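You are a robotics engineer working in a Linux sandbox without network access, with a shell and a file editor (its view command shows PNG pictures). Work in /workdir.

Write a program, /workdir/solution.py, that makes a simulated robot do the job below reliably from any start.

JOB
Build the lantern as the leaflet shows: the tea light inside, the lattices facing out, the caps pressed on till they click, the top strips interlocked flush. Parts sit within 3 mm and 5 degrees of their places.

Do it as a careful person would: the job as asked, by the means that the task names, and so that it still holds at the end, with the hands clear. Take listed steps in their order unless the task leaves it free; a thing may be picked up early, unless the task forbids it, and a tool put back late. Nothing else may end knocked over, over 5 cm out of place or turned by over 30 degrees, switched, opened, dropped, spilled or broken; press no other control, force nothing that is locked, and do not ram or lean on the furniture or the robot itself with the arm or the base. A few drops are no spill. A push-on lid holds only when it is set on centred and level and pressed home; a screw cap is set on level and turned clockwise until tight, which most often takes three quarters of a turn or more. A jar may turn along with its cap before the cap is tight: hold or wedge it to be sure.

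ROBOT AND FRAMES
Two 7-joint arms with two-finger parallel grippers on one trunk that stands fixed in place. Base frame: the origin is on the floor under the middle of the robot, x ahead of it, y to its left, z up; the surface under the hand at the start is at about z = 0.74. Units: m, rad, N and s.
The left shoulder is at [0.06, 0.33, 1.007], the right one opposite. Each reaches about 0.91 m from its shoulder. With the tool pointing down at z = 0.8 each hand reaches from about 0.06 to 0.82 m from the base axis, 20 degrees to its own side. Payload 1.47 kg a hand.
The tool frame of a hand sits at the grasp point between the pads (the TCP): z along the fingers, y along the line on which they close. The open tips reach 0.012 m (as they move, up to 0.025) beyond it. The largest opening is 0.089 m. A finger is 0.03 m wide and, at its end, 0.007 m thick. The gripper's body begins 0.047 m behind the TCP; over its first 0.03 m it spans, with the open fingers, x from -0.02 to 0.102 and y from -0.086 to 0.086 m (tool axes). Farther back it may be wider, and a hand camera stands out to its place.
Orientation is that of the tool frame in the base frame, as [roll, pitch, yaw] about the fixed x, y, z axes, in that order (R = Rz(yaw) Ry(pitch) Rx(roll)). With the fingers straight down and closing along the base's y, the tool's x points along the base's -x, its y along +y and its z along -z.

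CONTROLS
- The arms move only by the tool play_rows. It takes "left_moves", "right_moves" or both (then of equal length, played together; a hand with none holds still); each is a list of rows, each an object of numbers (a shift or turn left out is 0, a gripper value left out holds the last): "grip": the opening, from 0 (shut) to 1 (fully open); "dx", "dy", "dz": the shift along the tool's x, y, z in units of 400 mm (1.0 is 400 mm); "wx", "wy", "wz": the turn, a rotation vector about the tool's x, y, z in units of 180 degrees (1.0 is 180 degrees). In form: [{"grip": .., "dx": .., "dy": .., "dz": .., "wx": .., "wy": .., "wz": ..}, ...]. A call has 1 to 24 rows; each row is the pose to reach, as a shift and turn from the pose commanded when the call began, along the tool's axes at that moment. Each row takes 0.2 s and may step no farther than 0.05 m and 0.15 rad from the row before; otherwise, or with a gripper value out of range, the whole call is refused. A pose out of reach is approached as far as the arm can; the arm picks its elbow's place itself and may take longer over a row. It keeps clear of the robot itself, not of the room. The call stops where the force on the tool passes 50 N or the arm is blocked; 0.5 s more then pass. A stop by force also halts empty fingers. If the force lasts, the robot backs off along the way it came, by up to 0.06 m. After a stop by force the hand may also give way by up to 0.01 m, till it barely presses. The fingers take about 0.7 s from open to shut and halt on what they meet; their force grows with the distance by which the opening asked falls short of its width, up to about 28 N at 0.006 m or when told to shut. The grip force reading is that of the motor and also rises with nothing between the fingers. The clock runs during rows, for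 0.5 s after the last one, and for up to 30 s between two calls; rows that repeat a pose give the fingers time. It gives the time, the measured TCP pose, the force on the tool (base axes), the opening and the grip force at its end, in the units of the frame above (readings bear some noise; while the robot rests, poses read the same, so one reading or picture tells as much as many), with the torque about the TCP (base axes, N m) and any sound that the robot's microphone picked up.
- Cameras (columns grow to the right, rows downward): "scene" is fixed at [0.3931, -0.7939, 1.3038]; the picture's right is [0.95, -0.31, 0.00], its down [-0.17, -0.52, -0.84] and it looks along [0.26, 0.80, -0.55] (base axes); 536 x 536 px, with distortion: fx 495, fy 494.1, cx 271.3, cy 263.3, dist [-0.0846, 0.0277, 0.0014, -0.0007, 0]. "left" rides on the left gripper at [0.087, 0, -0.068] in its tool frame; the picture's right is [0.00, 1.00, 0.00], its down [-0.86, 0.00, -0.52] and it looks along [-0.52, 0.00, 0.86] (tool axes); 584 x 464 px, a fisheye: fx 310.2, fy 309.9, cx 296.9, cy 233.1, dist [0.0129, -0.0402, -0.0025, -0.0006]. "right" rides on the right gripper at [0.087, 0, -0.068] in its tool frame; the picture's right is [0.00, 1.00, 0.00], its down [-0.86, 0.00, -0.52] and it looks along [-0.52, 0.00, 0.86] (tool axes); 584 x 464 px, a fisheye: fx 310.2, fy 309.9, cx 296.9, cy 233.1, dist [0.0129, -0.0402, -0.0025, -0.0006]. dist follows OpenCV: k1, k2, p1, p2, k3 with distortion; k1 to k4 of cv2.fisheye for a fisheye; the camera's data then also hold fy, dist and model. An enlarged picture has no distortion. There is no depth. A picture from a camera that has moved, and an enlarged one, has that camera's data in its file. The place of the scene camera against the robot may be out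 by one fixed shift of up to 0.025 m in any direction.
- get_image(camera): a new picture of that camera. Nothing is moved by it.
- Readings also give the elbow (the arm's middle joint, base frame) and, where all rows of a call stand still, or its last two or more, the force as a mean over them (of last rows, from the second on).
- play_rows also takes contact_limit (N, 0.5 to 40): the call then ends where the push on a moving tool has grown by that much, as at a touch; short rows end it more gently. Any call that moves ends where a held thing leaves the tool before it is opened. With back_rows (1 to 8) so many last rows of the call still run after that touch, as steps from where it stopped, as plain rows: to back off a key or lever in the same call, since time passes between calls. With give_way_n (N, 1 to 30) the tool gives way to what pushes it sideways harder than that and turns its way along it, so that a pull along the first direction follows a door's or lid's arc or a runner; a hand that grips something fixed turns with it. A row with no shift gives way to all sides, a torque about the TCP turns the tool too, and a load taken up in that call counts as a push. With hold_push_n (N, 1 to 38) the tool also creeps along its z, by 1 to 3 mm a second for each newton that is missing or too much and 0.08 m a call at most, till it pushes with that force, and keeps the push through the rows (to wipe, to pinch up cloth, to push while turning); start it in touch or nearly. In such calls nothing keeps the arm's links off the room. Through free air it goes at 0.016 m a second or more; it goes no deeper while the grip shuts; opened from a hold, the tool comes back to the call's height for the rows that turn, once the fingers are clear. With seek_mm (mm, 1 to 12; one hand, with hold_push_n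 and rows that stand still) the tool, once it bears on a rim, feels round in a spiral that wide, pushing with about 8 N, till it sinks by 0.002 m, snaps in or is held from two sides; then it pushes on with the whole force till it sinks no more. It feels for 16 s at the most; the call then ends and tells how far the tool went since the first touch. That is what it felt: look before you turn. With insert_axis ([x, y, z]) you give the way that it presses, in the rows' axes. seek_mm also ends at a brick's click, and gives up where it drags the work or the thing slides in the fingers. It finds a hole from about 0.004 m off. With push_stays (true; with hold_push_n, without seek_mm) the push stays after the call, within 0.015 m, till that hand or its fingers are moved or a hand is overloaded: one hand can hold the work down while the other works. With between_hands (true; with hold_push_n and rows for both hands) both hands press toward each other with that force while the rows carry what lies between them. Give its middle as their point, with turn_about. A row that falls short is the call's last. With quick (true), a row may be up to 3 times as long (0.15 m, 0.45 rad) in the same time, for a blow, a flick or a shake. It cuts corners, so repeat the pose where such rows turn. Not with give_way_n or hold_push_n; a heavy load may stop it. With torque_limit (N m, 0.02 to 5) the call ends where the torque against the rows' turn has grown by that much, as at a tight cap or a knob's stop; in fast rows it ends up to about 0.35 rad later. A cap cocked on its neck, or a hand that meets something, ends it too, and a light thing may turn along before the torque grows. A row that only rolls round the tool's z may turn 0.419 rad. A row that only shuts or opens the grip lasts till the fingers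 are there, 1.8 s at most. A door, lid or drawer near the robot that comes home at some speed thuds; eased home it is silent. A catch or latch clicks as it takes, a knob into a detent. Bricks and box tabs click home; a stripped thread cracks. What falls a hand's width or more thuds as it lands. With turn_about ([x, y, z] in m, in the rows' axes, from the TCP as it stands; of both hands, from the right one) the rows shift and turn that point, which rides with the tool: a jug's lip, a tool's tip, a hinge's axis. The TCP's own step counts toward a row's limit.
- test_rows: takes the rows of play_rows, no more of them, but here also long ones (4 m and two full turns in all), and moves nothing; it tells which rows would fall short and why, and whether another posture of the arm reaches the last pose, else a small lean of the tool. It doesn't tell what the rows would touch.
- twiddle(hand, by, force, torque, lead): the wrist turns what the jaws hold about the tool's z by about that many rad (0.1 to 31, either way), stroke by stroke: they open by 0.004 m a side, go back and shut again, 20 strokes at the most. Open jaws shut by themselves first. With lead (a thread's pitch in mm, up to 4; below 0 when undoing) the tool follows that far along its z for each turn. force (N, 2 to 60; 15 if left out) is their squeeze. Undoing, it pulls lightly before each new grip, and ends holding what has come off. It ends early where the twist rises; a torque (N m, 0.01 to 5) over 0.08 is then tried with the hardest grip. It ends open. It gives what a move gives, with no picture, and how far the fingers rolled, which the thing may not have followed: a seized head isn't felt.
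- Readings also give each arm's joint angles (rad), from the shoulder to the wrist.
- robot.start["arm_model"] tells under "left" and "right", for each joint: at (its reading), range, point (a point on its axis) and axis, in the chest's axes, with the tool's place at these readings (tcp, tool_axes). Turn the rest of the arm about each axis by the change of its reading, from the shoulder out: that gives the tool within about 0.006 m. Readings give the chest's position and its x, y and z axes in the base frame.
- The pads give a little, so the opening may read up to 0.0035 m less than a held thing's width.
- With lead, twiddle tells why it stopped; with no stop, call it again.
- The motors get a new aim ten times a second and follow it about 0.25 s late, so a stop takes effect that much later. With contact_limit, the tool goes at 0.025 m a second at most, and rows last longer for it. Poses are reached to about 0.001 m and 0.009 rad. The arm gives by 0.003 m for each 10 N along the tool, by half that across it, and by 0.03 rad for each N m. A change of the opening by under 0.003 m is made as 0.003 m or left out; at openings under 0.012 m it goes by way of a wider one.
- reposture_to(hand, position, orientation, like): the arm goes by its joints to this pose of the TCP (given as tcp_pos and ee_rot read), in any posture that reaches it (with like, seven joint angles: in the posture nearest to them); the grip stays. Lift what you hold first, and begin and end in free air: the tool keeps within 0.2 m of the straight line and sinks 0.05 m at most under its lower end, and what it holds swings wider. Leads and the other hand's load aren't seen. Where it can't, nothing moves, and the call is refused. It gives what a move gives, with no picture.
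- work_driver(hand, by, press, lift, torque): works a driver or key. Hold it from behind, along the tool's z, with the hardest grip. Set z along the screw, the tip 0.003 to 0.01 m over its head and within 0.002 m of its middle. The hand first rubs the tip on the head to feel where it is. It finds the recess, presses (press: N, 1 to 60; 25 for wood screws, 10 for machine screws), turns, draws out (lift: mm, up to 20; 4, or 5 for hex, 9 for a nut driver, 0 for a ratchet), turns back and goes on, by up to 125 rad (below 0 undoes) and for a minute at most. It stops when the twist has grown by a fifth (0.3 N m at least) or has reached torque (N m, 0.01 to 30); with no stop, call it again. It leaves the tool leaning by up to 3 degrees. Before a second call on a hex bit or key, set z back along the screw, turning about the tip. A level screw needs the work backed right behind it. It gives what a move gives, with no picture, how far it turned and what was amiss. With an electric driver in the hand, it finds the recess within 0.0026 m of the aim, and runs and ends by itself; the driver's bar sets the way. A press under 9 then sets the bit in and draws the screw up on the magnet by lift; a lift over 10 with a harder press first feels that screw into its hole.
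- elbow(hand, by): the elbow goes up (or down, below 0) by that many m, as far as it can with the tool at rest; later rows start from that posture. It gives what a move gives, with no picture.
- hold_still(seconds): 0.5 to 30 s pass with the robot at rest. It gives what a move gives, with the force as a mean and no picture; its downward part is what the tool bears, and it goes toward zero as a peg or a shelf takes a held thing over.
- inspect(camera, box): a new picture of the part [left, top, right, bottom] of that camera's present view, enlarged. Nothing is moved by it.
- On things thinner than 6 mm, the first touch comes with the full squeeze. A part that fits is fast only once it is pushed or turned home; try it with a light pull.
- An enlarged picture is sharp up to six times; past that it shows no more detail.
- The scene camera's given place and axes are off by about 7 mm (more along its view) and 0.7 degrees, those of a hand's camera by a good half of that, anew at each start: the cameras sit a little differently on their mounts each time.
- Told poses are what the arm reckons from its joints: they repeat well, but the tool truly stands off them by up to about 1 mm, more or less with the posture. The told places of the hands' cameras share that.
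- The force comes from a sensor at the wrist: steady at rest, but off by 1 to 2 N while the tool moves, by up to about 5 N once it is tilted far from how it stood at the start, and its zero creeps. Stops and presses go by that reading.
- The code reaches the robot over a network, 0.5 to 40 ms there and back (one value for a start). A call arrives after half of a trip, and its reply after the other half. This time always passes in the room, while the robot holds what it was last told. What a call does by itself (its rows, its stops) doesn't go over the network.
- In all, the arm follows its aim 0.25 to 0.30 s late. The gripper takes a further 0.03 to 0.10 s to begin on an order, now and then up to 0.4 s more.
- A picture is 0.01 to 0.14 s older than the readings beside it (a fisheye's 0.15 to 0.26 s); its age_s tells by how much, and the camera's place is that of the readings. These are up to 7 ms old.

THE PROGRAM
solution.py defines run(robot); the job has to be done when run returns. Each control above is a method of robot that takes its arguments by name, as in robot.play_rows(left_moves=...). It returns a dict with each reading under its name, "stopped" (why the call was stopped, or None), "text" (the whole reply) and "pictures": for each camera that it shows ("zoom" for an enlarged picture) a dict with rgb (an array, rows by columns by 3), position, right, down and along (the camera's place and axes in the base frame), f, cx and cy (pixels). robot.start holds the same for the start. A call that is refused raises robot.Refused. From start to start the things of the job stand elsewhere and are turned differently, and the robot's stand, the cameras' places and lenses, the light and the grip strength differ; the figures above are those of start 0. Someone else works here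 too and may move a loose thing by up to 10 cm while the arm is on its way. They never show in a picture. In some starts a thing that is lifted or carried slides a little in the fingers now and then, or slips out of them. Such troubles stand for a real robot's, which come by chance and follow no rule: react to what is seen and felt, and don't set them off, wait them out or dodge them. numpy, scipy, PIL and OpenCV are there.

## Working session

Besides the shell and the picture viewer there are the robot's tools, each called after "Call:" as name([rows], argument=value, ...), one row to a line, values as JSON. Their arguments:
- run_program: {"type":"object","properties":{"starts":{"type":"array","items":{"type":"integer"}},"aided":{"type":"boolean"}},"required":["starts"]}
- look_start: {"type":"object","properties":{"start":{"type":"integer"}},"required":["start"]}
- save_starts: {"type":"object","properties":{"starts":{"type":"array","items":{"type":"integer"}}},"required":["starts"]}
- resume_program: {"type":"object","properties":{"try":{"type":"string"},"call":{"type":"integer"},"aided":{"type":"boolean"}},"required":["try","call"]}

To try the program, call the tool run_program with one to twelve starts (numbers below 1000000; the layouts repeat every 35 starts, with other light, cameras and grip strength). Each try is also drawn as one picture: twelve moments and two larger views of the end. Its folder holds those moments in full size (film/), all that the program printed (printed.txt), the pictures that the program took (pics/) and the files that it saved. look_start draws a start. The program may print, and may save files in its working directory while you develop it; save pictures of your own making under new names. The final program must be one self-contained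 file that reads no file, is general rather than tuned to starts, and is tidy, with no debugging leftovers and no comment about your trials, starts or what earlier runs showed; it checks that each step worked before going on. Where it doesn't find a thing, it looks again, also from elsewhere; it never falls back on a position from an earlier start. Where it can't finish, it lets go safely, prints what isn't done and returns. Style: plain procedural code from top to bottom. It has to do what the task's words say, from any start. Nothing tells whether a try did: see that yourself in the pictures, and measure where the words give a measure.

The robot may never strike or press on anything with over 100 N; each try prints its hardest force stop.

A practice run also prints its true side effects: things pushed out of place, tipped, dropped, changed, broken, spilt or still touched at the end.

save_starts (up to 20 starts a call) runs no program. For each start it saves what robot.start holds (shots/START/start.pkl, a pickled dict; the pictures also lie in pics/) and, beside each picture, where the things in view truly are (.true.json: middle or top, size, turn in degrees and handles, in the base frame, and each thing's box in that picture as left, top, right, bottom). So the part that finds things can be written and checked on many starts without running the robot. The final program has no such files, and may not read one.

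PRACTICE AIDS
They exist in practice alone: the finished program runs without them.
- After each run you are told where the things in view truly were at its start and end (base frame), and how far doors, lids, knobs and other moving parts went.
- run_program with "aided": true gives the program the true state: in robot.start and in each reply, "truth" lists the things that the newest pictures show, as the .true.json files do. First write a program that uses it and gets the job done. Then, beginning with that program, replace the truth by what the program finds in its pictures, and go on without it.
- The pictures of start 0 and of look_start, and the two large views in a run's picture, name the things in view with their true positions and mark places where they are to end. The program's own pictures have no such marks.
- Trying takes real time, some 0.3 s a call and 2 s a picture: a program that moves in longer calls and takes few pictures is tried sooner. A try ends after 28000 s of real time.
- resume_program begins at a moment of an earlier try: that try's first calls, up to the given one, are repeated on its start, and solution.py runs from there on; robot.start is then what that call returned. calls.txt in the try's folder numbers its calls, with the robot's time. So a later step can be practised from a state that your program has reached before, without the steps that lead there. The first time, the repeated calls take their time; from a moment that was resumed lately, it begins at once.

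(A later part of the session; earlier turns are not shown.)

```bash
cd /workdir && cat src/c_fit.py src/d_arm.py
```

```text
# ---------------------------------------------------------------- fitting a shape to a picture

def told_camera(picture):
    axes = np.c_[picture["right"], picture["down"], picture["along"]]
    return pose(picture["position"], Rotation.from_matrix(axes).as_matrix())


def pixels(picture, local):
    """Where points, given in the camera's axes, show in the picture."""
    x, y, z = local[..., 0], local[..., 1], local[..., 2]
    if picture.get("model") == "fisheye":
        radius = np.hypot(x, y) + 1e-9
        angle = np.minimum(np.arctan2(radius, z), 1.2)
        scale = angle * (1 + sum(k * angle ** (2 * i + 2) for i, k in enumerate(picture["dist"]))) / radius
    else:
        scale = 1 / np.maximum(z, 1e-3)
    return np.stack([picture["cx"] + picture["f"] * x * scale,
                     picture["cy"] + picture.get("fy", picture["f"]) * y * scale], axis=-1)


def project(picture, points):
    return pixels(picture, apply(inverse(picture["camera"]), points))


def inside(picture, uv, border=3):
    rows, columns = picture["rgb"].shape[:2]
    return (uv[..., 0] > border) & (uv[..., 0] < columns - border) & (uv[..., 1] > border) & (uv[..., 1] < rows - border)


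def hidden(eye, points, boxes):
    """Which of the points lie behind one of the boxes, seen from the eye."""
    result = np.zeros(len(points), bool)
    for T, half in boxes:
        origin = (eye - T[:3, 3]) @ T[:3, :3]
        rays = (points - eye) @ T[:3, :3] + 1e-12
        a, b = (-half - origin) / rays, (half - origin) / rays
        enter, leave = np.minimum(a, b).max(axis=1), np.maximum(a, b).min(axis=1)
        result |= (enter < leave) & (enter < 1) & (leave > 0)
    return result


def visible_edges(picture, form, T, screens):
    """The shape's edge points that show in the picture: places (own axes), pixel normals and weights."""
    eye = apply(inverse(T), picture["camera"][:3, 3])
    a, b, tangents, rounding = form["normals_a"], form["normals_b"], form["tangents"], form["rounding"][:, None]
    sight = unit(eye - form["points"])
    facing_a, facing_b, bend = (a * sight).sum(1), (b * sight).sum(1), (a * b).sum(1)
    contour = (facing_a > 0) != (facing_b > 0)
    crease = (facing_a > 0) & (facing_b > 0) & (bend < 0.6)
    across = np.cross(tangents, sight)
    outward = unit(across) * np.sign((across * (a + b)).sum(1))[:, None]
    points = form["points"] + rounding * (np.where(contour[:, None], outward, unit(a + b)) - (a + b) / (1 + bend[:, None]))
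    keep = np.flatnonzero((contour | crease) & (np.linalg.norm(across, axis=1) > 0.15))
    keep = keep[inside(picture, project(picture, apply(T, points[keep])))]
    keep = keep[~hidden(eye, points[keep], placed(np.eye(4), form["boxes"], -0.75 * MM) + placed(inverse(T), screens))]
    along = project(picture, apply(T, points[keep] + tangents[keep] * MM)) - project(picture, apply(T, points[keep]))
    weights = form["weights"] * np.linalg.norm(across, axis=1) * np.where(contour, 1.0, 0.6)
    return points[keep], unit(along[:, ::-1] * (1, -1)), weights[keep]


def edge_strength(gradient, brightness):
    contrast = gradient / (brightness + 25)
    return contrast ** 2 / (contrast ** 2 + 0.035 ** 2)


def edge_maps(picture):
    """How strong an edge runs through each pixel, for eight directions, blurred widely and narrowly."""
    if "edge_maps" not in picture:
        image = cv2.GaussianBlur(picture["rgb"].astype(np.float32), (0, 0), 1.1)
        gx, gy = cv2.Sobel(image, -1, 1, 0, scale=1 / 8), cv2.Sobel(image, -1, 0, 1, scale=1 / 8)
        xx, xy, yy = (gx * gx).mean(2), (gx * gy).mean(2), (gy * gy).mean(2)
        strength = edge_strength(np.sqrt(xx + yy) / 1.5, image.mean(2))
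        maps = []
        for angle in np.arange(8) * np.pi / 8:
            c, s = float(np.cos(angle)), float(np.sin(angle))
            maps.append(strength * ((c * c * xx + 2 * c * s * xy + s * s * yy) / (xx + yy + 1e-6)) ** 4)
        picture["edge_maps"] = [np.array([cv2.GaussianBlur(m, (0, 0), blur) for m in maps]) for blur in (3.5, 1.2)]
    return picture["edge_maps"]


def edge_slopes(picture, points, normals, pivot):
    """By how many pixels each edge point moves along its normal for a unit shift or turn in the axes of pivot."""
    local = apply(inverse(pivot), points)
    uv = project(picture, points)
    return np.array([dot(project(picture, apply(pivot @ from_vector(d), local)) - uv, normals) for d in np.eye(6) * 1e-5]).T / 1e-5


def telling(slopes, weights, spread):
    """Weights (their sum is 1) that give the few edges which alone fix some direction their due."""
    scaled = slopes * spread * np.sqrt(weights)[:, None] / 8
    leverage = dot(scaled @ np.linalg.inv(scaled.T @ scaled + np.eye(6)), scaled)
    return (weights / weights.sum() + leverage / leverage.sum()) / 2


def search_pose(picture, form, T, pivot, spread, screens):
    """The best match among many poses round T; spread is their deviation in the axes of pivot."""
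    points, normals, weights = visible_edges(picture, form, T, screens)
    if len(points) < 8:
        return T
    weights = telling(edge_slopes(picture, apply(T, points), normals, pivot), weights, spread)
    some, counts = np.unique(np.searchsorted(np.cumsum(weights), (np.arange(260) + 0.5) / 260), return_counts=True)
    points = apply(inverse(pivot) @ T, points[some])
    directions = np.round(np.arctan2(normals[some, 1], normals[some, 0]) * 8 / np.pi).astype(int) % 8
    to_camera = inverse(picture["camera"]) @ pivot

    def best(draws, maps, count):
        moves = draws * spread
        moved = points @ Rotation.from_rotvec(moves[:, 3:]).as_matrix().transpose(0, 2, 1) + moves[:, None, :3]
        uv = pixels(picture, apply(to_camera, moved))
        at = np.clip(np.round(uv).astype(int), 0, np.array(maps.shape[:0:-1]) - 1)
        scores = (maps[directions, at[..., 1], at[..., 0]] * inside(picture, uv)) @ counts
        return draws[np.argsort(-scores * (1 - 0.005 * dot(draws, draws)))[:count]]

    random = np.random.default_rng(0)
    wide, narrow = edge_maps(picture)
    draws = best(random.normal(size=(5000, 6)) * random.uniform(0.3, 1.3, (5000, 1)), wide, 60)
    for scale, maps, count in ((0.3, wide, 40), (0.15, narrow, 25), (0.06, narrow, 10), (0.03, narrow, 1)):
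        draws = best(np.r_[draws, np.repeat(draws, 30, axis=0) + scale * random.normal(size=(30 * len(draws), 6))], maps, count)
    return pivot @ from_vector(draws[0] * spread) @ inverse(pivot) @ T


def edge_peaks(picture, uv, normals):
    """The edges that cross each point's normal: their offsets in pixels and their strengths."""
    steps = np.arange(-8, 8.1, 0.5)
    image = cv2.GaussianBlur(picture["rgb"].astype(np.float32), (0, 0), 0.7)
    profile = 0
    for side in (-2, -1, 0, 1, 2):
        at = (uv + side * normals[:, ::-1] * (1, -1))[:, None] + steps[:, None] * normals[:, None]
        profile += cv2.remap(image, at.astype(np.float32), None, cv2.INTER_CUBIC, borderMode=cv2.BORDER_REPLICATE) / 5
    slope = np.sqrt(((profile[:, 3:] - profile[:, :-3]) ** 2).mean(2)) / 1.5
    before, here, after = slope[:, :-2], slope[:, 1:-1], slope[:, 2:]
    peak = (here > before) & (here >= after)
    offsets = steps[2:-3] + 0.25 + peak * 0.25 * (after - before) / (2 * here - before - after + 1e-9)
    strengths = edge_strength(here, profile[:, 2:-3].mean(2)) * peak
    return offsets, strengths * np.sqrt(here / (here.max(axis=1, keepdims=True) + 1e-9))


def edges_found(picture, points, normals):
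    """For each edge point, how surely the picture shows an edge there (0 to 1)."""
    offsets, strengths = edge_peaks(picture, project(picture, points), normals)
    return np.minimum((strengths * (abs(offsets) < 1.6)).max(axis=1) / 0.4, 1)


def fit_shape(picture, form, guess, spread, screens=(), pivot=None, search=True):
    """Move a shape onto its edges in the picture. Returns its pose and the share of its edges that were found.
    spread: how far off the guess may be, in mm and degrees, in its own axes or those of pivot."""
    pivot = guess if pivot is None else pivot
    spread = np.array(spread) * ([MM] * 3 + [DEG] * 3)
    T = search_pose(picture, form, guess, pivot, spread, screens) if search else guess
    for widths in ((2.5, 2.0, 1.6, 1.3), (1.6, 1.3, 1.0, 1.0), (1.0, 0.9, 0.8, 0.8)):
        points, normals, weights = visible_edges(picture, form, T, screens)
        if len(points) < 8:
            return T, 0.0
        slopes = edge_slopes(picture, apply(T, points), normals, pivot)
        offsets, strengths = edge_peaks(picture, project(picture, apply(T, points)), normals)
        so_far, step = to_vector(inverse(pivot) @ T @ inverse(guess) @ pivot), np.zeros(6)
        for width in widths:
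            pull = strengths * np.exp(-0.5 * ((offsets - (slopes @ step)[:, None]) / width) ** 2)
            total = pull.sum(1)
            trust = weights * total / (total + 0.15) / (2.0 * width) ** 2
            aims = (pull * offsets).sum(1) / (total + 1e-9)
            step = np.linalg.solve(slopes.T @ (slopes * trust[:, None]) + np.diag(spread ** -2),
                                   slopes.T @ (trust * aims) - so_far / spread ** 2)
        T = pivot @ from_vector(step) @ inverse(pivot) @ T
    return T, edges_found(picture, apply(T, points), normals) @ telling(slopes, weights, spread)


# ---------------------------------------------------------------- the arms

HANDS = ("left", "right")
DOWN = np.diag([-1.0, 1.0, -1.0])
FULL_OPENING = 0.0888
UPPER_ARM, FOREARM, FOREARM_BEND, WRIST_OFFSET, WRIST_TO_TCP = 0.2977, 0.351, 0.2225, 0.0763, 0.2467

# What is known of the robot and the table; filled in by begin() and kept up to date as the work goes on.
cell = {}


class Trouble(Exception):
    """A step did not work out."""


def call(name, **arguments):
    reply = getattr(cell["robot"], name)(**arguments)
    if "left_tcp_pos" in reply:
        cell["reading"] = reply
    cell["snaps"] += str(reply.get("heard")).count("snap")
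    return reply


def tool(hand):
    reading = cell["reading"]
    return pose(reading[hand + "_tcp_pos"], Rotation.from_euler("xyz", reading[hand + "_ee_rot"]).as_matrix())


def opening(hand):
    return cell["reading"][hand + "_width"]


def aim(position, yaw, lean=(0.0, 0.0)):
    """A tool pose: fingers down, turned by yaw, then leant so that they point along lean (rad) as well."""
    return pose(position, turn((lean[1], -lean[0], 0)) @ turn(UP * yaw) @ DOWN)


def yaw_and_lean(hand, T):
    """The reverse of aim(). The yaw is counted so that the wrist's stop is never crossed between two poses."""
    fingers = T[:3, 2]
    lean = unit(fingers[:2]) * np.arccos(np.clip(-fingers[2], -1, 1))
    yaw = yaw_of(turn((-lean[1], lean[0], 0)) @ T[:3, :3] @ DOWN)
    out = T[:3, 3] - WRIST_TO_TCP * fingers - cell["shoulder"][hand]
    bearing = np.arctan2(out[1], out[0])
    return bearing + (yaw - bearing) % (2 * np.pi), lean


def wrist_places(hand, poses):
    """For tool poses: the middle of the wrist, and the way from there to the tool's axis."""
    fingers = poses[..., :3, 2]
    out = poses[..., :3, 3] - WRIST_TO_TCP * fingers - cell["shoulder"][hand]
    across = unit(out - dot(out, fingers)[..., None] * fingers)
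    return cell["shoulder"][hand] + out - WRIST_OFFSET * across, across


def ease(hand, poses):
    """How far the arm is from its limits at these tool poses: below 0 is too near them, 1 or more is comfortable."""
    wrist, across = wrist_places(hand, poses)
    out = wrist - cell["shoulder"][hand]
    stretch = np.linalg.norm(out, axis=-1)
    at_wrist = np.arccos(np.clip((FOREARM ** 2 + stretch ** 2 - UPPER_ARM ** 2) / (2 * FOREARM * stretch), -1, 1))
    slope = np.arctan2(dot(out, across), dot(out, poses[..., :3, 2])) - at_wrist
    roll_room = np.arccos(np.clip(-dot(poses[..., :3, 0], across), -1, 1))
    return np.min([(0.642 - stretch) / 0.06, (stretch - 0.2) / 0.06, (slope - FOREARM_BEND - 0.15) / 0.4,
                   (roll_room - 0.75) / 0.5, (wrist[..., 0] - 0.17) / 0.06], axis=0)


def between(hand, start, end, step=0.04, swing=0.12):
    """Poses from start (left out) to end, in steps of at most that length and turn."""
    (yaw0, lean0), (yaw1, lean1) = yaw_and_lean(hand, start), yaw_and_lean(hand, end)
    shift = end[:3, 3] - start[:3, 3]
    count = max(1, int(np.ceil(max(np.linalg.norm(shift) / step, (abs(yaw1 - yaw0) + np.linalg.norm(lean1 - lean0)) / swing))))
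    return [aim(start[:3, 3] + f * shift, yaw0 + f * (yaw1 - yaw0), lean0 + f * (lean1 - lean0))
            for f in np.arange(1, count + 1) / count]


def play(hand, poses, width=None, **options):
    """Send the tool through the poses and keep track of its commanded pose. Returns why it was stopped, or None."""
    for first in range(0, len(poses), 24):
        chunk, start = poses[first:first + 24], cell["command"][hand]
        steps = [to_vector(inverse(start) @ T) / ([0.4] * 3 + [np.pi] * 3) for T in chunk]
        rows = [dict(zip(("dx", "dy", "dz", "wx", "wy", "wz"), step.tolist())) for step in steps]
        if width is not None:
            rows[0]["grip"] = float(np.clip(width / FULL_OPENING, 0, 1))
        stopped = call("play_rows", **{hand + "_moves": rows}, **options)["stopped"]
        cell["command"][hand] = chunk[-1]
        if stopped:
            way = unit(chunk[-1][:3, 3] - start[:3, 3])
            on_line = shifted(start, way * dot(tool(hand)[:3, 3] - start[:3, 3], way))
            cell["command"][hand] = on_line if "line" in stopped else tool(hand)
            return stopped
    return None
```

```bash
cd /workdir && cat src/e_map.py src/f_find.py
```

```text
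# ---------------------------------------------------------------- the table, seen from above

MAP_CORNER, MAP_STEP, MAP_SIZE = np.array([0.2, -0.75]), 2 * MM, (450, 800)


def map_points(z, every=1):
    """The places of the map's cells; rows go along x, columns along y."""
    cells = np.moveaxis(np.mgrid[:MAP_SIZE[0]:every, :MAP_SIZE[1]:every], 0, -1)
    return np.dstack([MAP_CORNER + cells * MAP_STEP, np.full(cells.shape[:2], z)])


def tints(picture):
    """Per pixel: how much redder it is than the green table top, and how surely it shows that top (above 0: it does)."""
    if "tints" not in picture:
        image = cv2.GaussianBlur(picture["rgb"].astype(np.float32), (0, 0), 0.8)
        logs = np.log(image + 8)
        red, blue = logs[..., 0] - logs[..., 1], logs[..., 2] - logs[..., 1]
        lit = image[..., 1] > 36
        green = lit & (red < -0.04) & (blue < -0.03) & (red + blue < -0.15)
        if green.any():
            red, blue = red - np.median(red[green]), blue - np.median(blue[green])
        bare = np.minimum(0.065 - 0.5 * (red + blue), 0.19 - red)
        picture["tints"] = np.dstack([red, np.where(lit, bare, -0.05)]).astype(np.float32)
    return picture["tints"]


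def from_above(picture, image, points, outside):
    uv = project(picture, points).astype(np.float32)
    return cv2.remap(image, uv, None, cv2.INTER_LINEAR, borderMode=cv2.BORDER_CONSTANT, borderValue=(outside,) * 3)


def calibrate(pictures, table):
    """Find how a hand's camera really sits on its mount, and the table's height: they are right
    when the mottle of the table top agrees between all the pictures."""
    count = len(pictures)
    prior = np.zeros((6 * count + 1,) * 2)
    prior[:-1, :-1] = (np.kron(np.ones((count, count)), np.diag([4 * MM] * 3 + [0.007] * 3) ** 2)
                       + np.kron(np.eye(count), np.diag([0.3 * MM] * 3 + [0.001] * 3) ** 2))
    prior[-1, -1] = (10 * MM) ** 2
    state = np.zeros(6 * count + 1)
    for blur in (3.0, 3.0, 2.0, 2.0, 1.2, 1.2, 1.0, 1.0):
        points = map_points(table + state[-1], 2)
        mottles, weights = [], []
        for k, picture in enumerate(pictures):
            picture["camera"] = told_camera(picture) @ from_vector(state[6 * k:6 * k + 6])
            red, bare = np.moveaxis(from_above(picture, cv2.GaussianBlur(tints(picture), (0, 0), 1), points, -1), -1, 0)
            steep = unit(picture["camera"][:3, 3] - points)[..., 2] > 0.55
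            good = ndimage.binary_erosion((bare > 0.015) & steep, iterations=2).astype(float)
            fine, coarse = (ndimage.gaussian_filter(red * good, s) / (ndimage.gaussian_filter(good, s) + 1e-6) for s in (blur, 3 * blur))
            mottles.append(fine - coarse)
            weights.append(ndimage.binary_erosion(good, iterations=int(2 * blur) + 1))
        mottles, weights = np.array(mottles), np.array(weights, float)
        shares = weights / np.maximum(weights.sum(0), 1)
        slope_x, slope_y = ((shares * g).sum(0) for g in np.gradient(mottles, 2 * MAP_STEP, axis=(1, 2)))
        errors = (mottles - (shares * mottles).sum(0)) * weights
        normal, gradient, mean = np.zeros_like(prior), np.zeros_like(state), np.zeros((*slope_x.shape, len(state)), np.float32)
        for k, picture in enumerate(pictures):
            rays, axes = points - picture["camera"][:3, 3], picture["camera"][:3, :3]
            slope = np.dstack([slope_x, slope_y, -(slope_x * rays[..., 0] + slope_y * rays[..., 1]) / rays[..., 2]])
            change = np.dstack([-slope @ axes, -np.cross(rays, slope) @ axes, slope[..., 2]]) * weights[k][..., None]
            own = np.r_[6 * k:6 * k + 6, len(state) - 1]
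            normal[np.ix_(own, own)] += np.tensordot(change, change, ((0, 1), (0, 1)))
            gradient[own] += np.tensordot(errors[k], change, 2)
            mean[..., own] += change * np.sqrt(shares[k])[..., None]
        mean = mean.reshape(-1, len(state)).astype(float)
        variance = 10 * blur ** 2 * (errors ** 2).sum() / weights.sum()
        state -= np.linalg.solve((normal - mean.T @ mean) / variance + np.linalg.inv(prior),
                                 gradient / variance + np.linalg.solve(prior, state))
    return from_vector(state[:-1].reshape(count, 6).mean(0)), table + state[-1]


# Footprints in mm: half length, half width (None if round) and half the opening.
FOOTPRINTS = {"leaflet": (96, 211, 0), "panel rack": (113, 62, 0), "post rack": (122, 23, 0), "base": (74, 74, 0),
              "frame": (70, 70, 42), "light": (19, None, 0), "lower strip": (56, 4, 0), "cap": (10, None, 0)}


def occupancy(pictures, z):
    """A map at that height: 1 where no picture shows bare table through the cell, -1 where one does."""
    points = map_points(z)
    bare = np.max([from_above(picture, tints(picture)[..., 1], points, -1) for picture in pictures], axis=0)
    return np.clip((0.022 - bare) / 0.02, -1, 1).astype(np.float32)


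def table_area(occupied):
    """The cells of the green top."""
    labels, _ = ndimage.label(ndimage.binary_opening(occupied < 0, iterations=2))
    largest = labels == np.argmax(np.bincount(labels.ravel())[1:]) + 1
    hull = cv2.convexHull(cv2.findNonZero(largest.astype(np.uint8)))
    return ndimage.binary_erosion(cv2.fillConvexPoly(np.zeros(MAP_SIZE, np.uint8), hull, 1), border_value=1)


def outside_by(footprint, x, y):
    """How far points lie outside a footprint (half length, half width or None if round, half opening), in mm."""
    length, width, hole = footprint
    distance = np.hypot(x, y) - length if width is None else np.maximum(abs(x) - length, abs(y) - width)
    return np.maximum(distance, hole - np.maximum(abs(x), abs(y))) if hole else distance


def footprint_cells(footprint, T, margin):
    local = apply(inverse(T), map_points(T[2, 3])) / MM
    return outside_by(footprint, local[..., 0], local[..., 1]) < margin


def match_footprint(occupied, footprint):
    """The best place for a footprint in the map: its score (1 at most) and its pose on the table."""
    reach = int((np.hypot(footprint[0], footprint[1] or 0) + 10) * MM / MAP_STEP)
    x, y = np.mgrid[-reach:reach + 1, -reach:reach + 1] * MAP_STEP / MM
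    period = np.pi / 2 if footprint[0] == footprint[1] else np.pi

    def best_at(yaw):
        distance = outside_by(footprint, x * np.cos(yaw) + y * np.sin(yaw), y * np.cos(yaw) - x * np.sin(yaw))
        solid, rim = np.clip(-distance / 2, 0, 1), np.clip(np.minimum(distance, 9 - distance) / 2, 0, 1)
        scores = cv2.filter2D(occupied, -1, (solid / solid.sum() - rim / rim.sum()) / 2, borderType=cv2.BORDER_CONSTANT)
        at = np.unravel_index(np.argmax(scores), scores.shape)
        return scores[at], yaw, at

    score, yaw, at = best_at(0.0)
    if footprint[1] is not None:
        score, yaw, at = max(best_at(a) for a in np.arange(0, period, 3 * DEG))
        score, yaw, at = max(best_at(yaw + a * DEG) for a in (-1.5, -0.75, 0, 0.75, 1.5))
    return score, level(*(MAP_CORNER + np.array(at) * MAP_STEP), cell["table"], wrap(yaw, period))


def take_footprint(occupied, name, least):
    """Find one such thing in the map and strike it out there. Returns its pose, or None."""
    score, T = match_footprint(occupied, FOOTPRINTS[name])
    if score < least:
        return None
    occupied[footprint_cells(FOOTPRINTS[name], T, 4) & (occupied > -0.5)] = 0
    return T


def take_strangers(occupied, pictures):
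    """Boxes round the broad things that are left in the map, as high as the pictures allow them to be."""
    labels, count = ndimage.label(ndimage.binary_opening(occupied > 0, np.ones((11, 11))))
    boxes = []
    for cells in (labels == k + 1 for k in range(count)):
        if cells.sum() * (MAP_STEP / MM) ** 2 < 2500:
            continue
        cells = ndimage.binary_dilation(cells, np.ones((3, 3)), iterations=15, mask=occupied > 0)
        points, height = map_points(cell["table"])[cells][::7], 0.02
        while height < 0.3 and np.mean(np.max([from_above(picture, tints(picture)[..., 1], (points + UP * height)[None], -1)
                                               for picture in pictures], axis=0) < 0.02) > 0.04:
            height += 0.02
        middle, size, angle = cv2.minAreaRect(points[:, :2].astype(np.float32))
        boxes.append((level(*middle, cell["table"] + height / 2, angle * DEG), np.r_[np.array(size) / 2 + 0.01, height / 2]))
        occupied[ndimage.binary_dilation(cells, iterations=2)] = 0
    return boxes


def leaflet_boxes(T):
    """The leaflet leans back from the front edge of its footprint."""
    sheet = T @ pose((-0.095, 0, 0), turn((0, 30 * DEG, 0)))
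    return placed(sheet, [box(-4, 60, -212, 212, 0, 300)]) + placed(T, [box(-20, 97, -212, 212, 0, 120)])


def find_things(pictures):
    """Find the kit's parts, its racks and whatever else stands on the table."""
    occupied = occupancy(pictures, cell["table"] + 7 * MM)
    cell["area"] = table_area(occupied)
    occupied *= cell["area"]
    found = {name: take_footprint(occupied, name, 0.55) for name in ("leaflet", "panel rack", "base", "frame", "post rack")}
    fixtures, parts = take_strangers(occupied, pictures), []
    if found["leaflet"] is not None:
        fixtures += leaflet_boxes(found["leaflet"])
    for kind, pitch, height, yaw in (("post", 65, 17, 0.0), ("panel", 60, 4, -np.pi / 2)):
        if found[kind + " rack"] is not None:
            length, width, _ = FOOTPRINTS[kind + " rack"]
            fixtures += placed(found[kind + " rack"], [box(-length, length, -width, width, 0, 17)])
            parts += [(kind, found[kind + " rack"] @ level((k - 1.5) * pitch * MM, 0, height * MM, yaw)) for k in range(4)]
    parts += [(kind, found[kind]) for kind in ("base", "frame")]
    for kind, count in (("light", 1), ("lower strip", 4), ("cap", 4)):
        parts += [(kind, take_footprint(occupied, kind, 0.62)) for _ in range(count)]
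    return [dict(kind=kind, pose=T) for kind, T in parts if T is not None], fixtures
```

```bash
cd /workdir && cat src/g_move.py src/h_look.py
```

```text
# ---------------------------------------------------------------- moving without touching

def tip_reach(width):
    """How far the finger tips stand beyond the TCP at this opening."""
    return 0.0253 - 0.055 + np.sqrt(0.055 ** 2 - (width / 2 - 0.0095) ** 2)


def gripper_boxes(width):
    w, tip = width / 2 / MM, tip_reach(width) / MM
    boxes = [box(-22, 22, -52, 52, -80, -47), box(-38, 38, -52, 52, -150, -80), box(-58, -35, -20, 20, -120, -80),
             box(76, 106, -16, 16, -95, -58), box(35, 100, -15, 15, -125, -80), box(-50, 50, -50, 50, -300, -150)]
    for s in (1, -1):
        boxes += [box(-15, 15, s * w, s * (w + 7), tip - 38, tip), box(-11, 11, s * w, s * (w + 15), tip - 50, tip - 8),
                  box(-11, 11, s * w, s * (w + 30), tip - 60, tip - 33), box(-11, 11, s * w, s * (w + 48), -85, tip - 48)]
    return boxes


def solid(part):
    return placed(part["pose"], SHAPES[part["kind"]]["boxes"])


def obstacles(*spared):
    """The boxes of all that stands on the table, and of the table itself."""
    boxes = [(level(0.8, 0, cell["table"] - 0.05), np.array([0.55, 1.5, 0.05]))] + cell["fixtures"]
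    for part in cell["parts"]:
        if not part.get("lost") and not any(part is other for other in spared):
            boxes += solid(part)
    return boxes


def gaps(poses, boxes, others):
    """For each pose, how far the boxes that ride with it stay from the other boxes (0.03 m at most)."""
    A, a = np.asarray(poses)[:, None] @ np.array([T for T, _ in boxes]), np.array([half for _, half in boxes])
    B, b = np.array([T for T, _ in others]), np.array([half for _, half in others])
    middles = np.einsum("mji,nkmj->nkmi", B[:, :3, :3], A[:, :, None, :3, 3] - B[:, :3, 3])
    rough = np.linalg.norm(np.maximum(abs(middles) - b, 0), axis=-1) - np.linalg.norm(a, axis=1)[:, None]
    n, k, m = np.nonzero(rough < 0.03)
    own = A[n, k, :3, :3].transpose(0, 2, 1) @ B[m, :3, :3]
    crossed = unit(np.cross(np.eye(3)[:, None], own[:, None])).reshape(-1, 9, 3)
    axes = np.concatenate([np.broadcast_to(np.eye(3), own.shape), own, crossed], axis=1)
    apart = abs(dot(axes, middles[n, k, m, None])) - dot(abs(axes), b[m, None]) - dot(abs(axes @ own.transpose(0, 2, 1)), a[k, None])
    result = np.full(len(A), 0.03)
    np.minimum.at(result, n, np.where(dot(axes, axes) > 0.5, apart, -1).max(axis=1, initial=-1))
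    return result


def room(hand, poses, width, others, load=()):
    """The clearance of the hand, its load and its wrist at each pose."""
    poses = np.asarray(poses)
    wrists = shifted(np.broadcast_to(np.eye(4), poses.shape), wrist_places(hand, poses)[0])
    return np.minimum(gaps(poses, gripper_boxes(width) + list(load), others), gaps(wrists, [box(*[-55, 55] * 3)], others))


def find_way(hand, start, goal, width, others, load):
    """Poses to pass on the way to the goal (the last of them), or None."""
    ends = np.array([start, goal])
    end_room, end_ease = room(hand, ends, width, others, load), ease(hand, ends)

    def free(stops, slack):
        poses = np.array([T for a, b in zip([start] + stops, stops) for T in between(hand, a, b, 0.012, 0.07)])
        if ease(hand, poses).min() < min(0.05, end_ease.min() - 0.02):
            return False
        from_ends = np.linalg.norm(poses[:, None, :3, 3] - ends[:, :3, 3], axis=-1)
        least = np.maximum(end_room - slack, np.minimum(end_room - 0.001, 0.0015))
        needed = np.minimum(0.018, (least + 0.2 * np.maximum(from_ends - 0.03 - 5 * slack, 0)).min(axis=1))
        return all((room(hand, poses[k::4], width, others, load) > needed[k::4]).all() for k in range(min(4, len(poses))))

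    def raised(T, height, spread):
        yaw, lean = yaw_and_lean(hand, T)
        inward = unit((cell["shoulder"][hand] - T[:3, 3]) * (1, 1, 0))
        place = np.r_[T[:2, 3], max(height, T[2, 3])] + spread * (0.1 * random.random() * inward + random.normal(0, 0.03, 3))
        return aim(place, yaw, lean * (1 - spread * random.random()) - spread * 0.4 * random.random() * inward[:2])

    random = np.random.default_rng(0)
    lowest = min(start[2, 3], goal[2, 3])
    ways = [[goal]] + [[raised(start, z, 0), raised(goal, z, 0), goal] for z in np.arange(lowest + 0.03, 1.15, 0.03)]
    ways += [[raised(start, z, spread), raised(goal, z, spread), goal]
             for spread in np.linspace(0.1, 1.5, 150) for z in [random.uniform(lowest, 1.17)]]
    return next((stops for slack in (0.001, 0.004, 0.012) for stops in ways if free(stops, slack)), None)


def load_of(hand):
    held = cell["held"].get(hand)
    return placed(held["grip"], SHAPES[held["kind"]]["boxes"]) if held else []


def go(hand, goal, width=None):
    """Take the hand to the goal through free air. Returns whether it got there."""
    start, held = cell["command"][hand], cell["held"].get(hand)
    stops = find_way(hand, start, goal, max(opening(hand), width or 0), obstacles(held), load_of(hand))
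    if stops is None:
        raise Trouble("no free way for the %s hand" % hand)
    stopped = play(hand, [T for a, b in zip([start] + stops, stops) for T in between(hand, a, b) + [b]], width)
    miss = to_vector(inverse(cell["command"][hand]) @ tool(hand))
    astray = np.linalg.norm(miss[:3]) > 0.008 or np.linalg.norm(miss[3:]) > 0.04
    cell["command"][hand] = cell["command"][hand] @ from_vector(miss * (1 if astray else 0.4))
    check_hold(hand)
    return not stopped and not astray


def winding(hand):
    """How far the shoulder's first joint is turned from the middle of its range."""
    return abs(cell["reading"][hand + "_joint angles"][0])


def park(hand):
    """Take the hand out to the side, and unwind its shoulder there if need be."""
    T = PARKED[hand]
    if np.linalg.norm(tool(hand) - T) > 0.1:
        go(hand, T)
    if winding(hand) > 1.0 or np.linalg.norm(tool(hand) - T) > 0.1:
        print("  unwind", hand, cell["reading"][hand + "_joint angles"])
        side = 1 if hand == "left" else -1
        call("reposture_to", hand=hand, position=T[:3, 3].tolist(), orientation=Rotation.from_matrix(T[:3, :3]).as_euler("xyz").tolist(),
             like=[0, -0.4, 0.65 * side, 1.9, 0.25 * side, 1.55, 0])
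        cell["command"][hand] = tool(hand)
        print("  now", cell["reading"][hand + "_joint angles"], cell["reading"]["time_s"])
        check_hold(hand)


def travel(hand, goal, width=None):
    """Take the hand to the goal, with the other one out of the way."""
    park(HANDS[hand == "left"])
    for again in (False, True):
        if again or winding(hand) > 1.6:
            park(hand)
        if go(hand, goal, width):
            return
    raise Trouble("the %s hand does not get there" % hand)


def nudge(hand, change):
    """Move the hand a little, by a shift and turn in the base frame."""
    goal = change @ cell["command"][hand]
    play(hand, between(hand, cell["command"][hand], goal, 0.012, 0.05) + [goal])
    check_hold(hand)


def feel(hand, shift, force, step=0.005):
    """Go straight on by the shift, in steps that long, and stop at a touch of that force. Returns whether there was one."""
    count = int(np.linalg.norm(shift) / step) + 1
    stopped = play(hand, [shifted(cell["command"][hand], shift * (k + 1) / count) for k in range(count)], contact_limit=force)
    check_hold(hand)
    return bool(stopped)


def set_opening(hand, width):
    play(hand, [cell["command"][hand]], width)


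def check_hold(hand):
    """Keep track of the held part, and notice if it has left the fingers."""
    part = cell["held"].get(hand)
    if part:
        part["pose"] = tool(hand) @ part["grip"]
        if opening(hand) < part["thickness"] - 4 * MM or "held thing" in (cell["reading"]["stopped"] or ""):
            del cell["held"][hand]
            part["lost"] = True
            raise Trouble("the %s is not in the fingers" % part["kind"])


PARKED = {"left": aim((0.33, 0.6, 1.12), np.pi + 0.7), "right": aim((0.33, -0.6, 1.12), np.pi - 0.7)}


# ---------------------------------------------------------------- looking

# Where the left hand surveys the table from: x, y, z, yaw in degrees, lean along x and y. The right hand mirrors them.
SURVEY = [(0.38, 0.54, 1.10, 0, 0.55, 0), (0.58, 0.56, 1.06, 100, 0.1, 0), (0.68, 0.46, 1.10, 0, 0.55, 0),
          (0.60, 0.30, 1.08, 80, 0.3, 0.35), (0.66, 0.18, 1.10, 0, 0.55, 0), (0.52, 0.14, 1.06, -100, 0, 0),
          (0.42, 0.16, 1.10, -100, 0, -0.5), (0.45, 0.33, 1.06, 0, -0.1, 0)]


def begin(robot):
    start = robot.start
    cell.update(robot=robot, reading=start, table=0.74, parts=[], fixtures=[], held={}, snaps=0,
                shoulder={}, mount={}, camera_fix={}, command={}, lens=start["pictures"])
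    for hand in HANDS:
        cell["shoulder"][hand] = np.array(start["chest position"]) + start["arm_model"][hand]["point"][0]
        cell["command"][hand] = tool(hand)
    for hand in HANDS:
        centre_wrist(hand)
        play(hand, between(hand, cell["command"][hand], PARKED[hand]), FULL_OPENING)


def centre_wrist(hand):
    """Rise clear of the table and roll the tool to the middle of the last joint's range."""
    model = cell["robot"].start["arm_model"][hand]
    roll = -cell["reading"][hand + "_joint angles"][6] * np.sign(np.dot(model["axis"][6], model["tool_axes"][2]))
    start = cell["command"][hand]
    rise = max(0.0, 1.09 - start[2, 3])
    play(hand, [shifted(start, UP * rise * f) for f in np.linspace(0.2, 1, 5)]
         + [shifted(start, UP * rise) @ level(0, 0, 0, roll * f) for f in np.linspace(0, 1, 16)[1:]])


def survey():
    """Picture the whole table with both hands, and set their cameras right by these pictures."""
    pictures, tables = [], []
    for hand, side in (("right", -1), ("left", 1)):
        own, mounts = [], []
        for x, y, z, yaw, lean_x, lean_y in SURVEY:
            travel(hand, aim((x, 0.065 + side * (y - 0.065), z), np.pi + side * yaw * DEG, (lean_x, side * lean_y)), FULL_OPENING)
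            own.append(call("get_image", camera=hand)["pictures"][hand])
            own[-1]["screens"] = finger_screens(tool(hand), opening(hand))
            mounts.append(to_vector(inverse(tool(hand)) @ told_camera(own[-1])))
        cell["mount"][hand] = from_vector(np.mean(mounts, axis=0))
        cell["camera_fix"][hand], table = calibrate(own, cell["table"])
        pictures += own
        tables.append(table)
    if not cell["parts"]:
        cell["table"] = np.mean(tables)
    return pictures


def take_stock():
    """List what stands on the table."""
    pictures = survey()
    cell["parts"], cell["fixtures"] = find_things(pictures)
    for strip in of_kind("lower strip"):
        tell_notches(strip, pictures)
    for post in of_kind("post"):
        tell_grooves(post, pictures)
    tell_lattices(of_kind("panel"), pictures)


def ground_cells(boxes, margin):
    """The map's cells under the boxes."""
    cells = np.zeros(MAP_SIZE, np.uint8)
    for B in boxes:
        at = np.round((corners(placed(np.eye(4), [B], margin))[:, :2] - MAP_CORNER) / MAP_STEP).astype(np.int32)
        cv2.fillConvexPoly(cells, cv2.convexHull(at[:, ::-1].copy()), 1)
    return cells > 0


def find_again():
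    """Survey the table anew for the parts that are not where they were."""
    pictures = survey()
    occupied = occupancy(pictures, cell["table"] + 7 * MM) * cell["area"]
    for part in cell["parts"]:
        if "seat" not in part and occupied[ground_cells(solid(part), -1 * MM)].mean() < 0.3:
            part["lost"] = True
    lost = [part for part in cell["parts"] if part.get("lost")]
    known = [B for part in cell["parts"] if not part.get("lost") and not ("seat" in part and the_base().get("lost")) for B in solid(part)]
    occupied[ground_cells(cell["fixtures"] + known, 4 * MM) & (occupied > -0.5)] = 0
    for part in lost:
        name = part["kind"].replace("upper", "lower")
        T = take_footprint(occupied, name, 0.6) if name in FOOTPRINTS else None
        print("again", part["kind"], part["pose"][:3, 3], T is not None and T[:3, 3])
        if T is None:
            raise Trouble("the %s is not to be found" % part["kind"])
        del part["lost"]
        part.pop("notches", None)
        if name == "base":
            move_lantern(T @ level(0, 0, 0, yaw_of(inverse(T) @ part["pose"]) - wrap(yaw_of(inverse(T) @ part["pose"]), np.pi / 2)))
        else:
            part["pose"] = T
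            tell_notches(part, pictures)


def finger_screens(T, width):
    """The pieces of a hand that stand in its own camera's view."""
    boxes = gripper_boxes(width)
    return placed(T, boxes[:1] + boxes[6:], 0.8 * MM)


def corners(boxes):
    signs = np.array(list(itertools.product((-1, 1), repeat=3)))
    return np.concatenate([apply(T, signs * half) for T, half in boxes])


def look(hand, points):
    """A picture from the hand's camera as it stands, enlarged as far as these points allow."""
    lens = cell["lens"][hand]
    told, fix = tool(hand) @ cell["mount"][hand], cell["camera_fix"][hand]
    local = apply(inverse(told @ fix), points)
    uv, size = pixels(lens, local), np.array(lens["rgb"].shape[1::-1])
    spare = np.minimum(lens["f"] * 0.01 / np.linalg.norm(local, axis=1)[:, None], 30)
    low, high = np.maximum((uv - spare).min(axis=0), 0), np.minimum((uv + spare).max(axis=0), size)
    half = max((high - low).max() / 2, 70)
    if half > 200:
        picture = call("get_image", camera=hand)["pictures"][hand]
    else:
        middle = np.clip((low + high) / 2, half, size - half)
        picture = call("inspect", camera=hand, box=np.r_[middle - half, middle + half].astype(int).tolist())["pictures"]["zoom"]
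    told[:3, 3] = picture["position"]
    picture["camera"] = told @ fix @ inverse(told) @ told_camera(picture)
    picture["tool"] = told @ inverse(cell["mount"][hand])
    picture["screens"] = finger_screens(picture["tool"], opening(hand))
    return picture


def screens_for(picture, *parts):
    """All that may hide some of these parts."""
    close = [other for other in cell["parts"] if not other.get("lost") and not any(other is part for part in parts)
             and np.linalg.norm(other["pose"][:2, 3] - parts[0]["pose"][:2, 3]) < 0.25]
    return picture.get("screens", []) + [B for other in close for B in solid(other)] + cell["fixtures"]


def best_fit(picture, form, guess, spread, screens, pivot=None):
    """Fit a shape near the guess, and search ever more widely as long as it matches badly. Returns its pose and match."""
    T, match = fit_shape(picture, form, guess, spread, screens, pivot, search=False)
    for scale, good in ((1, 0.97), (2.5, 0.8)):
        if match < good:
            other, other_match = fit_shape(picture, form, guess, scale * np.array(spread), screens, pivot)
            if other_match > match + 0.02 * scale:
                T, match = other, other_match
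    trace(picture, form, screens, guess, T, match, pivot)
    return T, match


def trace(*a):
    pass


def showing(part, pictures):
    """The pictures that have the part in view, the nearest first."""
    middle = corners(solid(part)).mean(0)
    return sorted((picture for picture in pictures if inside(picture, project(picture, middle), 40)),
                  key=lambda picture: np.linalg.norm(picture["camera"][:3, 3] - middle))


def tell_notches(part, pictures):
    """Weigh up whether a strip's notches face up or down. Returns whether that changed the belief."""
    if not part["kind"].endswith("strip"):
        return False
    for picture in showing(part, pictures)[:6]:
        screens = screens_for(picture, part)
        T, _ = fit_shape(picture, SHAPES[part["kind"]], part["pose"], (1.5, 1.5, 0.5, 0.2, 0.2, 1), screens, search=False)
        for kind, sign in (("lower strip", 1), ("upper strip", -1)):
            tried, _ = fit_shape(picture, SHAPES[kind], T, (0.7, 0.7, 0.3, 0.1, 0.1, 0.3), screens, search=False)
            points, normals, weights = visible_edges(picture, SHAPES[kind], tried, screens)
            if len(points):
                part["notches"] = part.get("notches", 0) + sign * (edges_found(picture, apply(tried, points), normals) - 0.6) @ weights
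    before, part["kind"] = part["kind"], "lower strip" if part.get("notches", 0) >= 0 else "upper strip"
    print("  side", part["kind"], round(part.get("notches", 0)))
    return part["kind"] != before


def groove_votes(post, picture):
    """For each face of the post: above 0 if the picture shows a dark groove along it, below 0 if it shows none."""
    screens, eye, votes = screens_for(picture, post), picture["camera"][:3, 3], np.zeros(4)
    T, _ = fit_shape(picture, SHAPES["post"], post["pose"], (1.5, 1.5, 0.5, 0.2, 0.2, 1), screens, search=False)
    grey = np.log(picture["rgb"].astype(np.float32).mean(2) + 8)
    z, y = np.mgrid[120:18:-2.0, -8:8.1:0.5]
    for k in range(4):
        face = T @ level(0, 0, 0, k * np.pi / 2)
        points = apply(face, np.dstack([np.full_like(y, 11), y, z]) * MM)
        uv, sight = project(picture, points), unit(eye - points[25, 16]) @ face[:3, :3]
        rows = (inside(picture, uv) & ~hidden(eye, points.reshape(-1, 3), screens).reshape(y.shape)).all(axis=1)
        if sight[0] > max(0.1, 0.58 * abs(sight[1])) and rows.sum() >= 12:
            profile = np.median(from_above(picture, grey, points, 0)[rows], axis=0)
            darker = min(profile[:7].mean(), profile[-7:].mean()) - profile[9:-9].min()
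            width = abs(np.linalg.det([uv[25, -1] - uv[25, 0], unit(uv[30, 16] - uv[20, 16])]))
            votes[k] = np.clip((darker - 0.21) / 0.1, -1 if width > 9 else 0, 2)
    return votes


def tell_grooves(post, pictures):
    """Find which way a post's grooves face; where the pictures leave a doubt, look at the faces in question."""
    votes = sum((groove_votes(post, picture) for picture in showing(post, pictures)), np.zeros(4))
    for attempt in range(4):
        margins = votes[:2] - votes[2:]
        print("  grooves", votes)
        if abs(margins).min() >= 1.9:
            break
        face = np.argmin(abs(margins))
        outward = post["pose"][:3, :3] @ turn(UP * (face * np.pi / 2 + 0.5 * (-1) ** attempt))[:, 0]
        outward *= -np.sign(outward[0]) if attempt < 2 else np.sign(outward[0])
        hand = view_from(apply(post["pose"], UP * 0.08), 0.24, -outward - UP * 0.9)
        votes += 2 * groove_votes(post, look(hand, corners(solid(post))))
    post["pose"] = post["pose"] @ level(0, 0, 0, np.argmax(votes + np.roll(votes, -1)) * np.pi / 2)
    print("  post", np.argmax(votes + np.roll(votes, -1)))


def tell_lattices(panels, pictures):
    """Find which side of each panel has the lattice: it is full of edges, and the paper side is smooth."""
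    def roughness(picture, panel, side):
        points = apply(panel["pose"], np.array([(x, 3.2 * side, z) for x in range(-36, 37, 6) for z in range(24, 112, 6)]) * MM)
        eye, uv = picture["camera"][:3, 3], project(picture, points)
        shown = inside(picture, uv) & (unit(eye - points) @ panel["pose"][:3, 1] * side > 0.3)
        column, row = uv[shown & ~hidden(eye, points, screens_for(picture, panel))].astype(int).T
        return edge_maps(picture)[1][:, row, column].sum(0)

    fronts, backs = ([np.concatenate([roughness(picture, panel, side) for picture in pictures]) for panel in panels] for side in (-1, 1))
    middling = np.mean([np.concatenate(faces).mean() for faces in (fronts, backs) if sum(map(len, faces))] or [0])
    for panel, front, back in zip(panels, fronts, backs):
        print("  lattice", round((front - middling).sum() - (back - middling).sum()))
        if (front - middling).sum() < (back - middling).sum():
            panel["pose"] = panel["pose"] @ level(0, 0, 0, np.pi)


def view_from(point, distance, wanted, hands=HANDS):
    """Bring a camera to look at the point, as nearly along the wanted direction as the arms allow. Returns the hand."""
    options = []
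    for hand in hands:
        mount = cell["mount"][hand]
        poses = np.array([aim((0, 0, 0), yaw, lean * np.array([np.cos(way), np.sin(way)]))
                          for yaw in np.arange(24) * np.pi / 12 for lean in (0.0, 0.2, 0.4, 0.6) for way in np.arange(8) * np.pi / 4])
        cameras = poses @ mount
        poses = shifted(poses, point - distance * cameras[:, :3, 2] - cameras[:, :3, 3])
        moves = np.linalg.norm(poses[:, :3] - cell["command"][hand][:3], axis=(1, 2))
        eases = ease(hand, poses)
        scores = 0.1 * np.minimum(eases, 1) - np.linalg.norm(cameras[:, :3, 2] - unit(np.array(wanted)), axis=1) - 0.05 * moves
        options += [(score, hand, T) for score, T, e in zip(scores, poses, eases) if e > 0.1]
    others = obstacles()
    for _, hand, T in sorted(options, key=lambda option: -option[0]):
        if room(hand, [T], FULL_OPENING, others)[0] > 0.02:
            travel(hand, T, FULL_OPENING)
            return hand
    raise Trouble("no place to look from")
```

```bash
cd /workdir && cat src/i_plan.py
```

```text
# ---------------------------------------------------------------- choosing a grasp

def places(kind):
    """Where a part of this kind belongs, in the base's axes: (name of the place, pose), with every turn that is as good."""
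    quarter = [level(0, 0, 0, k * np.pi / 2) for k in range(4)]
    any_turn = np.arange(12) * np.pi / 6
    if kind == "light":
        return [(0, level(0, 0, 16 * MM, yaw)) for yaw in any_turn]
    if kind == "post":
        return [(k, quarter[k] @ level(-55 * MM, -55 * MM, 22 * MM)) for k in range(4)]
    if kind == "panel":
        return [(k, quarter[k] @ level(0, -55 * MM, 22 * MM)) for k in range(4)]
    if kind == "frame":
        return [(0, quarter[k] @ level(0, 0, 147 * MM)) for k in range(4)]
    if kind == "cap":
        return [(k, quarter[k] @ level(-55 * MM, -55 * MM, 161 * MM, yaw)) for k in range(4) for yaw in any_turn]
    return [(k, quarter[k] @ level(0, -21 * MM, 153 * MM, yaw)) for k in range(4) for yaw in (0, np.pi)]


def free_places(kind):
    taken = [part["place"] for part in seated() if part["kind"] == kind]
    if kind.endswith("strip"):
        lower = [part["place"] for part in seated() if part["kind"] == "lower strip"]
        if lower:
            taken += [k for k in range(4) if (k % 2 == lower[0] % 2) == (kind == "upper strip")]
    return [(name, seat) for name, seat in places(kind) if name not in taken]


def seated():
    return [part for part in cell["parts"] if "seat" in part]


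def of_kind(kind):
    return [part for part in cell["parts"] if part["kind"] == kind]


def pinch(point, yaw, tilt, thickness, across=0.0, depth=0.0):
    """A grasp in the part's axes, with the pads' spot (across, depth behind their tips) at the point. Lengths in mm."""
    T = aim((0, 0, 0), yaw, -tilt * np.array([np.cos(yaw), np.sin(yaw)]))
    spot = np.array([across * MM, 0, tip_reach(thickness * MM) - depth * MM])
    T = shifted(T, np.array(point) * MM - T[:3, :3] @ spot)
    return dict(pose=T, closing=T, thickness=thickness * MM, cost=tilt if tilt > 0 else -1.5 * tilt)


def askew(grasp, height, angle):
    """The grasp begun with the hand rolled about the part's x axis, for more reach; the part tips to match as the fingers shut."""
    closing = pose(UP * height * MM, turn((angle, 0, 0))) @ pose(-UP * height * MM) @ grasp["pose"]
    return dict(grasp, closing=closing, cost=grasp["cost"] + 0.4 + abs(angle))


def low_pinch(x, y, lowest, yaw, tilt, thickness, aside=0.0):
    """A grasp whose lowest finger corner is at that height; when tilted, the pads take the part nearer to that corner."""
    across = -aside * np.clip(tilt / (25 * DEG), -1, 1)
    return pinch((x, y, lowest + 15 * abs(np.sin(tilt)) + across * np.sin(tilt)), yaw, tilt, thickness, across)


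def grasps(kind):
    tilts = np.array([0, 10, 20, 30, 40, 50, -10, -20, -30]) * DEG
    half_turns, quarter_turns, any_turn = (np.arange(n) * 2 * np.pi / n for n in (2, 4, 12))
    if kind == "light":
        return [low_pinch(0, 0, 9, yaw, tilt, 38, 8) for yaw in any_turn for tilt in tilts]
    if kind == "cap":
        return [low_pinch(0, 0, 3, yaw, tilt, 20, 9) for yaw in any_turn for tilt in tilts]
    if kind == "post":
        return [pinch((0, 0, 103), yaw, tilt, 22, depth=19) for yaw in quarter_turns for tilt in tilts]
    if kind == "panel":
        square = [pinch((0, 0, 103), yaw, tilt, 6, depth=19) for yaw in half_turns for tilt in tilts]
        return square + [askew(grasp, 103, angle * DEG) for grasp in square for angle in (-3, 3)]
    if kind == "frame":
        return [low_pinch(56 * np.cos(side), 56 * np.sin(side), 2.5, side + np.pi / 2 + yaw, tilt, 28)
                for side in quarter_turns for yaw in half_turns for tilt in tilts[abs(tilts) < 25 * DEG]]
    choices = []
    for x, yaw, tilt, roll in itertools.product((0, -40, 40), half_turns, tilts, (0, -10, 10, -20, 20, -28, 28)):
        grasp = low_pinch(x, 0, 3 + 0.28 * abs(roll), yaw, tilt, 8, 3)
        grasp["cost"] += 0.35 * (x != 0)
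        choices.append(askew(grasp, 9, roll * DEG) if roll else grasp)
    return choices


# For each kind, in m: how far it rises to come free where it stood, and how far it sinks into its place.
LIFT = {"post": 0.022, "panel": 0.022}
SINK = {"light": 0.006, "post": 0.013, "panel": 0.125, "frame": 0.025, "cap": 0.011, "lower strip": 0.008, "upper strip": 0.016}
HOVER, BACK_OFF, SPARE = 0.012, 0.04, 0.007


def approach_height(kind):
    """How high over its place a part arrives; a panel has to clear the posts' pins as well."""
    return SINK[kind] + HOVER + (0.023 if kind == "panel" else 0)


def backed_off(T, by=BACK_OFF):
    return shifted(T, -by * T[..., :3, 2])


def clear_to_grip(hand, T, grasp, others, rise):
    """Whether the open fingers get to the pose and away, and the shut ones get that far up from it."""
    width = grasp["thickness"] + 2 * SPARE
    return (room(hand, [backed_off(T, BACK_OFF * f) for f in (0, 0.25, 0.5, 0.75, 1)], width, others).min() > 1.5 * MM
            and room(hand, [shifted(T, UP * rise * f) for f in (0.3, 0.6, 1)], grasp["thickness"], others).min() > 1.5 * MM)


def plan(part, targets, rise, others=None):
    """The best hand, grasp and target (its number) for taking the part to one of the target poses, or None."""
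    choices, lift = grasps(part["kind"]), LIFT.get(part["kind"], 0.01)
    picks = part["pose"] @ np.array([grasp["closing"] for grasp in choices])
    puts = np.array(targets)[:, None] @ np.array([grasp["pose"] for grasp in choices])
    costs = np.array([grasp["cost"] for grasp in choices])
    options = []
    for hand in HANDS:
        at_pick = np.min([ease(hand, T) for T in (picks, backed_off(picks), shifted(picks, UP * lift))], axis=0)
        at_put = np.min([ease(hand, T) for T in (puts, backed_off(puts), shifted(puts, UP * rise))], axis=0)
        scores = 0.6 * np.minimum(at_pick, 0.4) + 0.6 * np.minimum(at_put, 0.6) + 0.02 * np.minimum(at_put + at_pick, 3) - costs
        options += [(scores[t, g], hand, g, t) for t, g in zip(*np.nonzero(np.minimum(at_pick, at_put) > 0))]
    others, can_pick = others or obstacles(part), {}
    for score, hand, g, t in sorted(options, reverse=True):
        if (hand, g) not in can_pick:
            can_pick[hand, g] = clear_to_grip(hand, picks[g], choices[g], others, lift)
        if can_pick[hand, g] and clear_to_grip(hand, puts[t, g], choices[g], others, rise):
            return dict(hand=hand, grasp=choices[g], target=t, score=score)
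    return None
```

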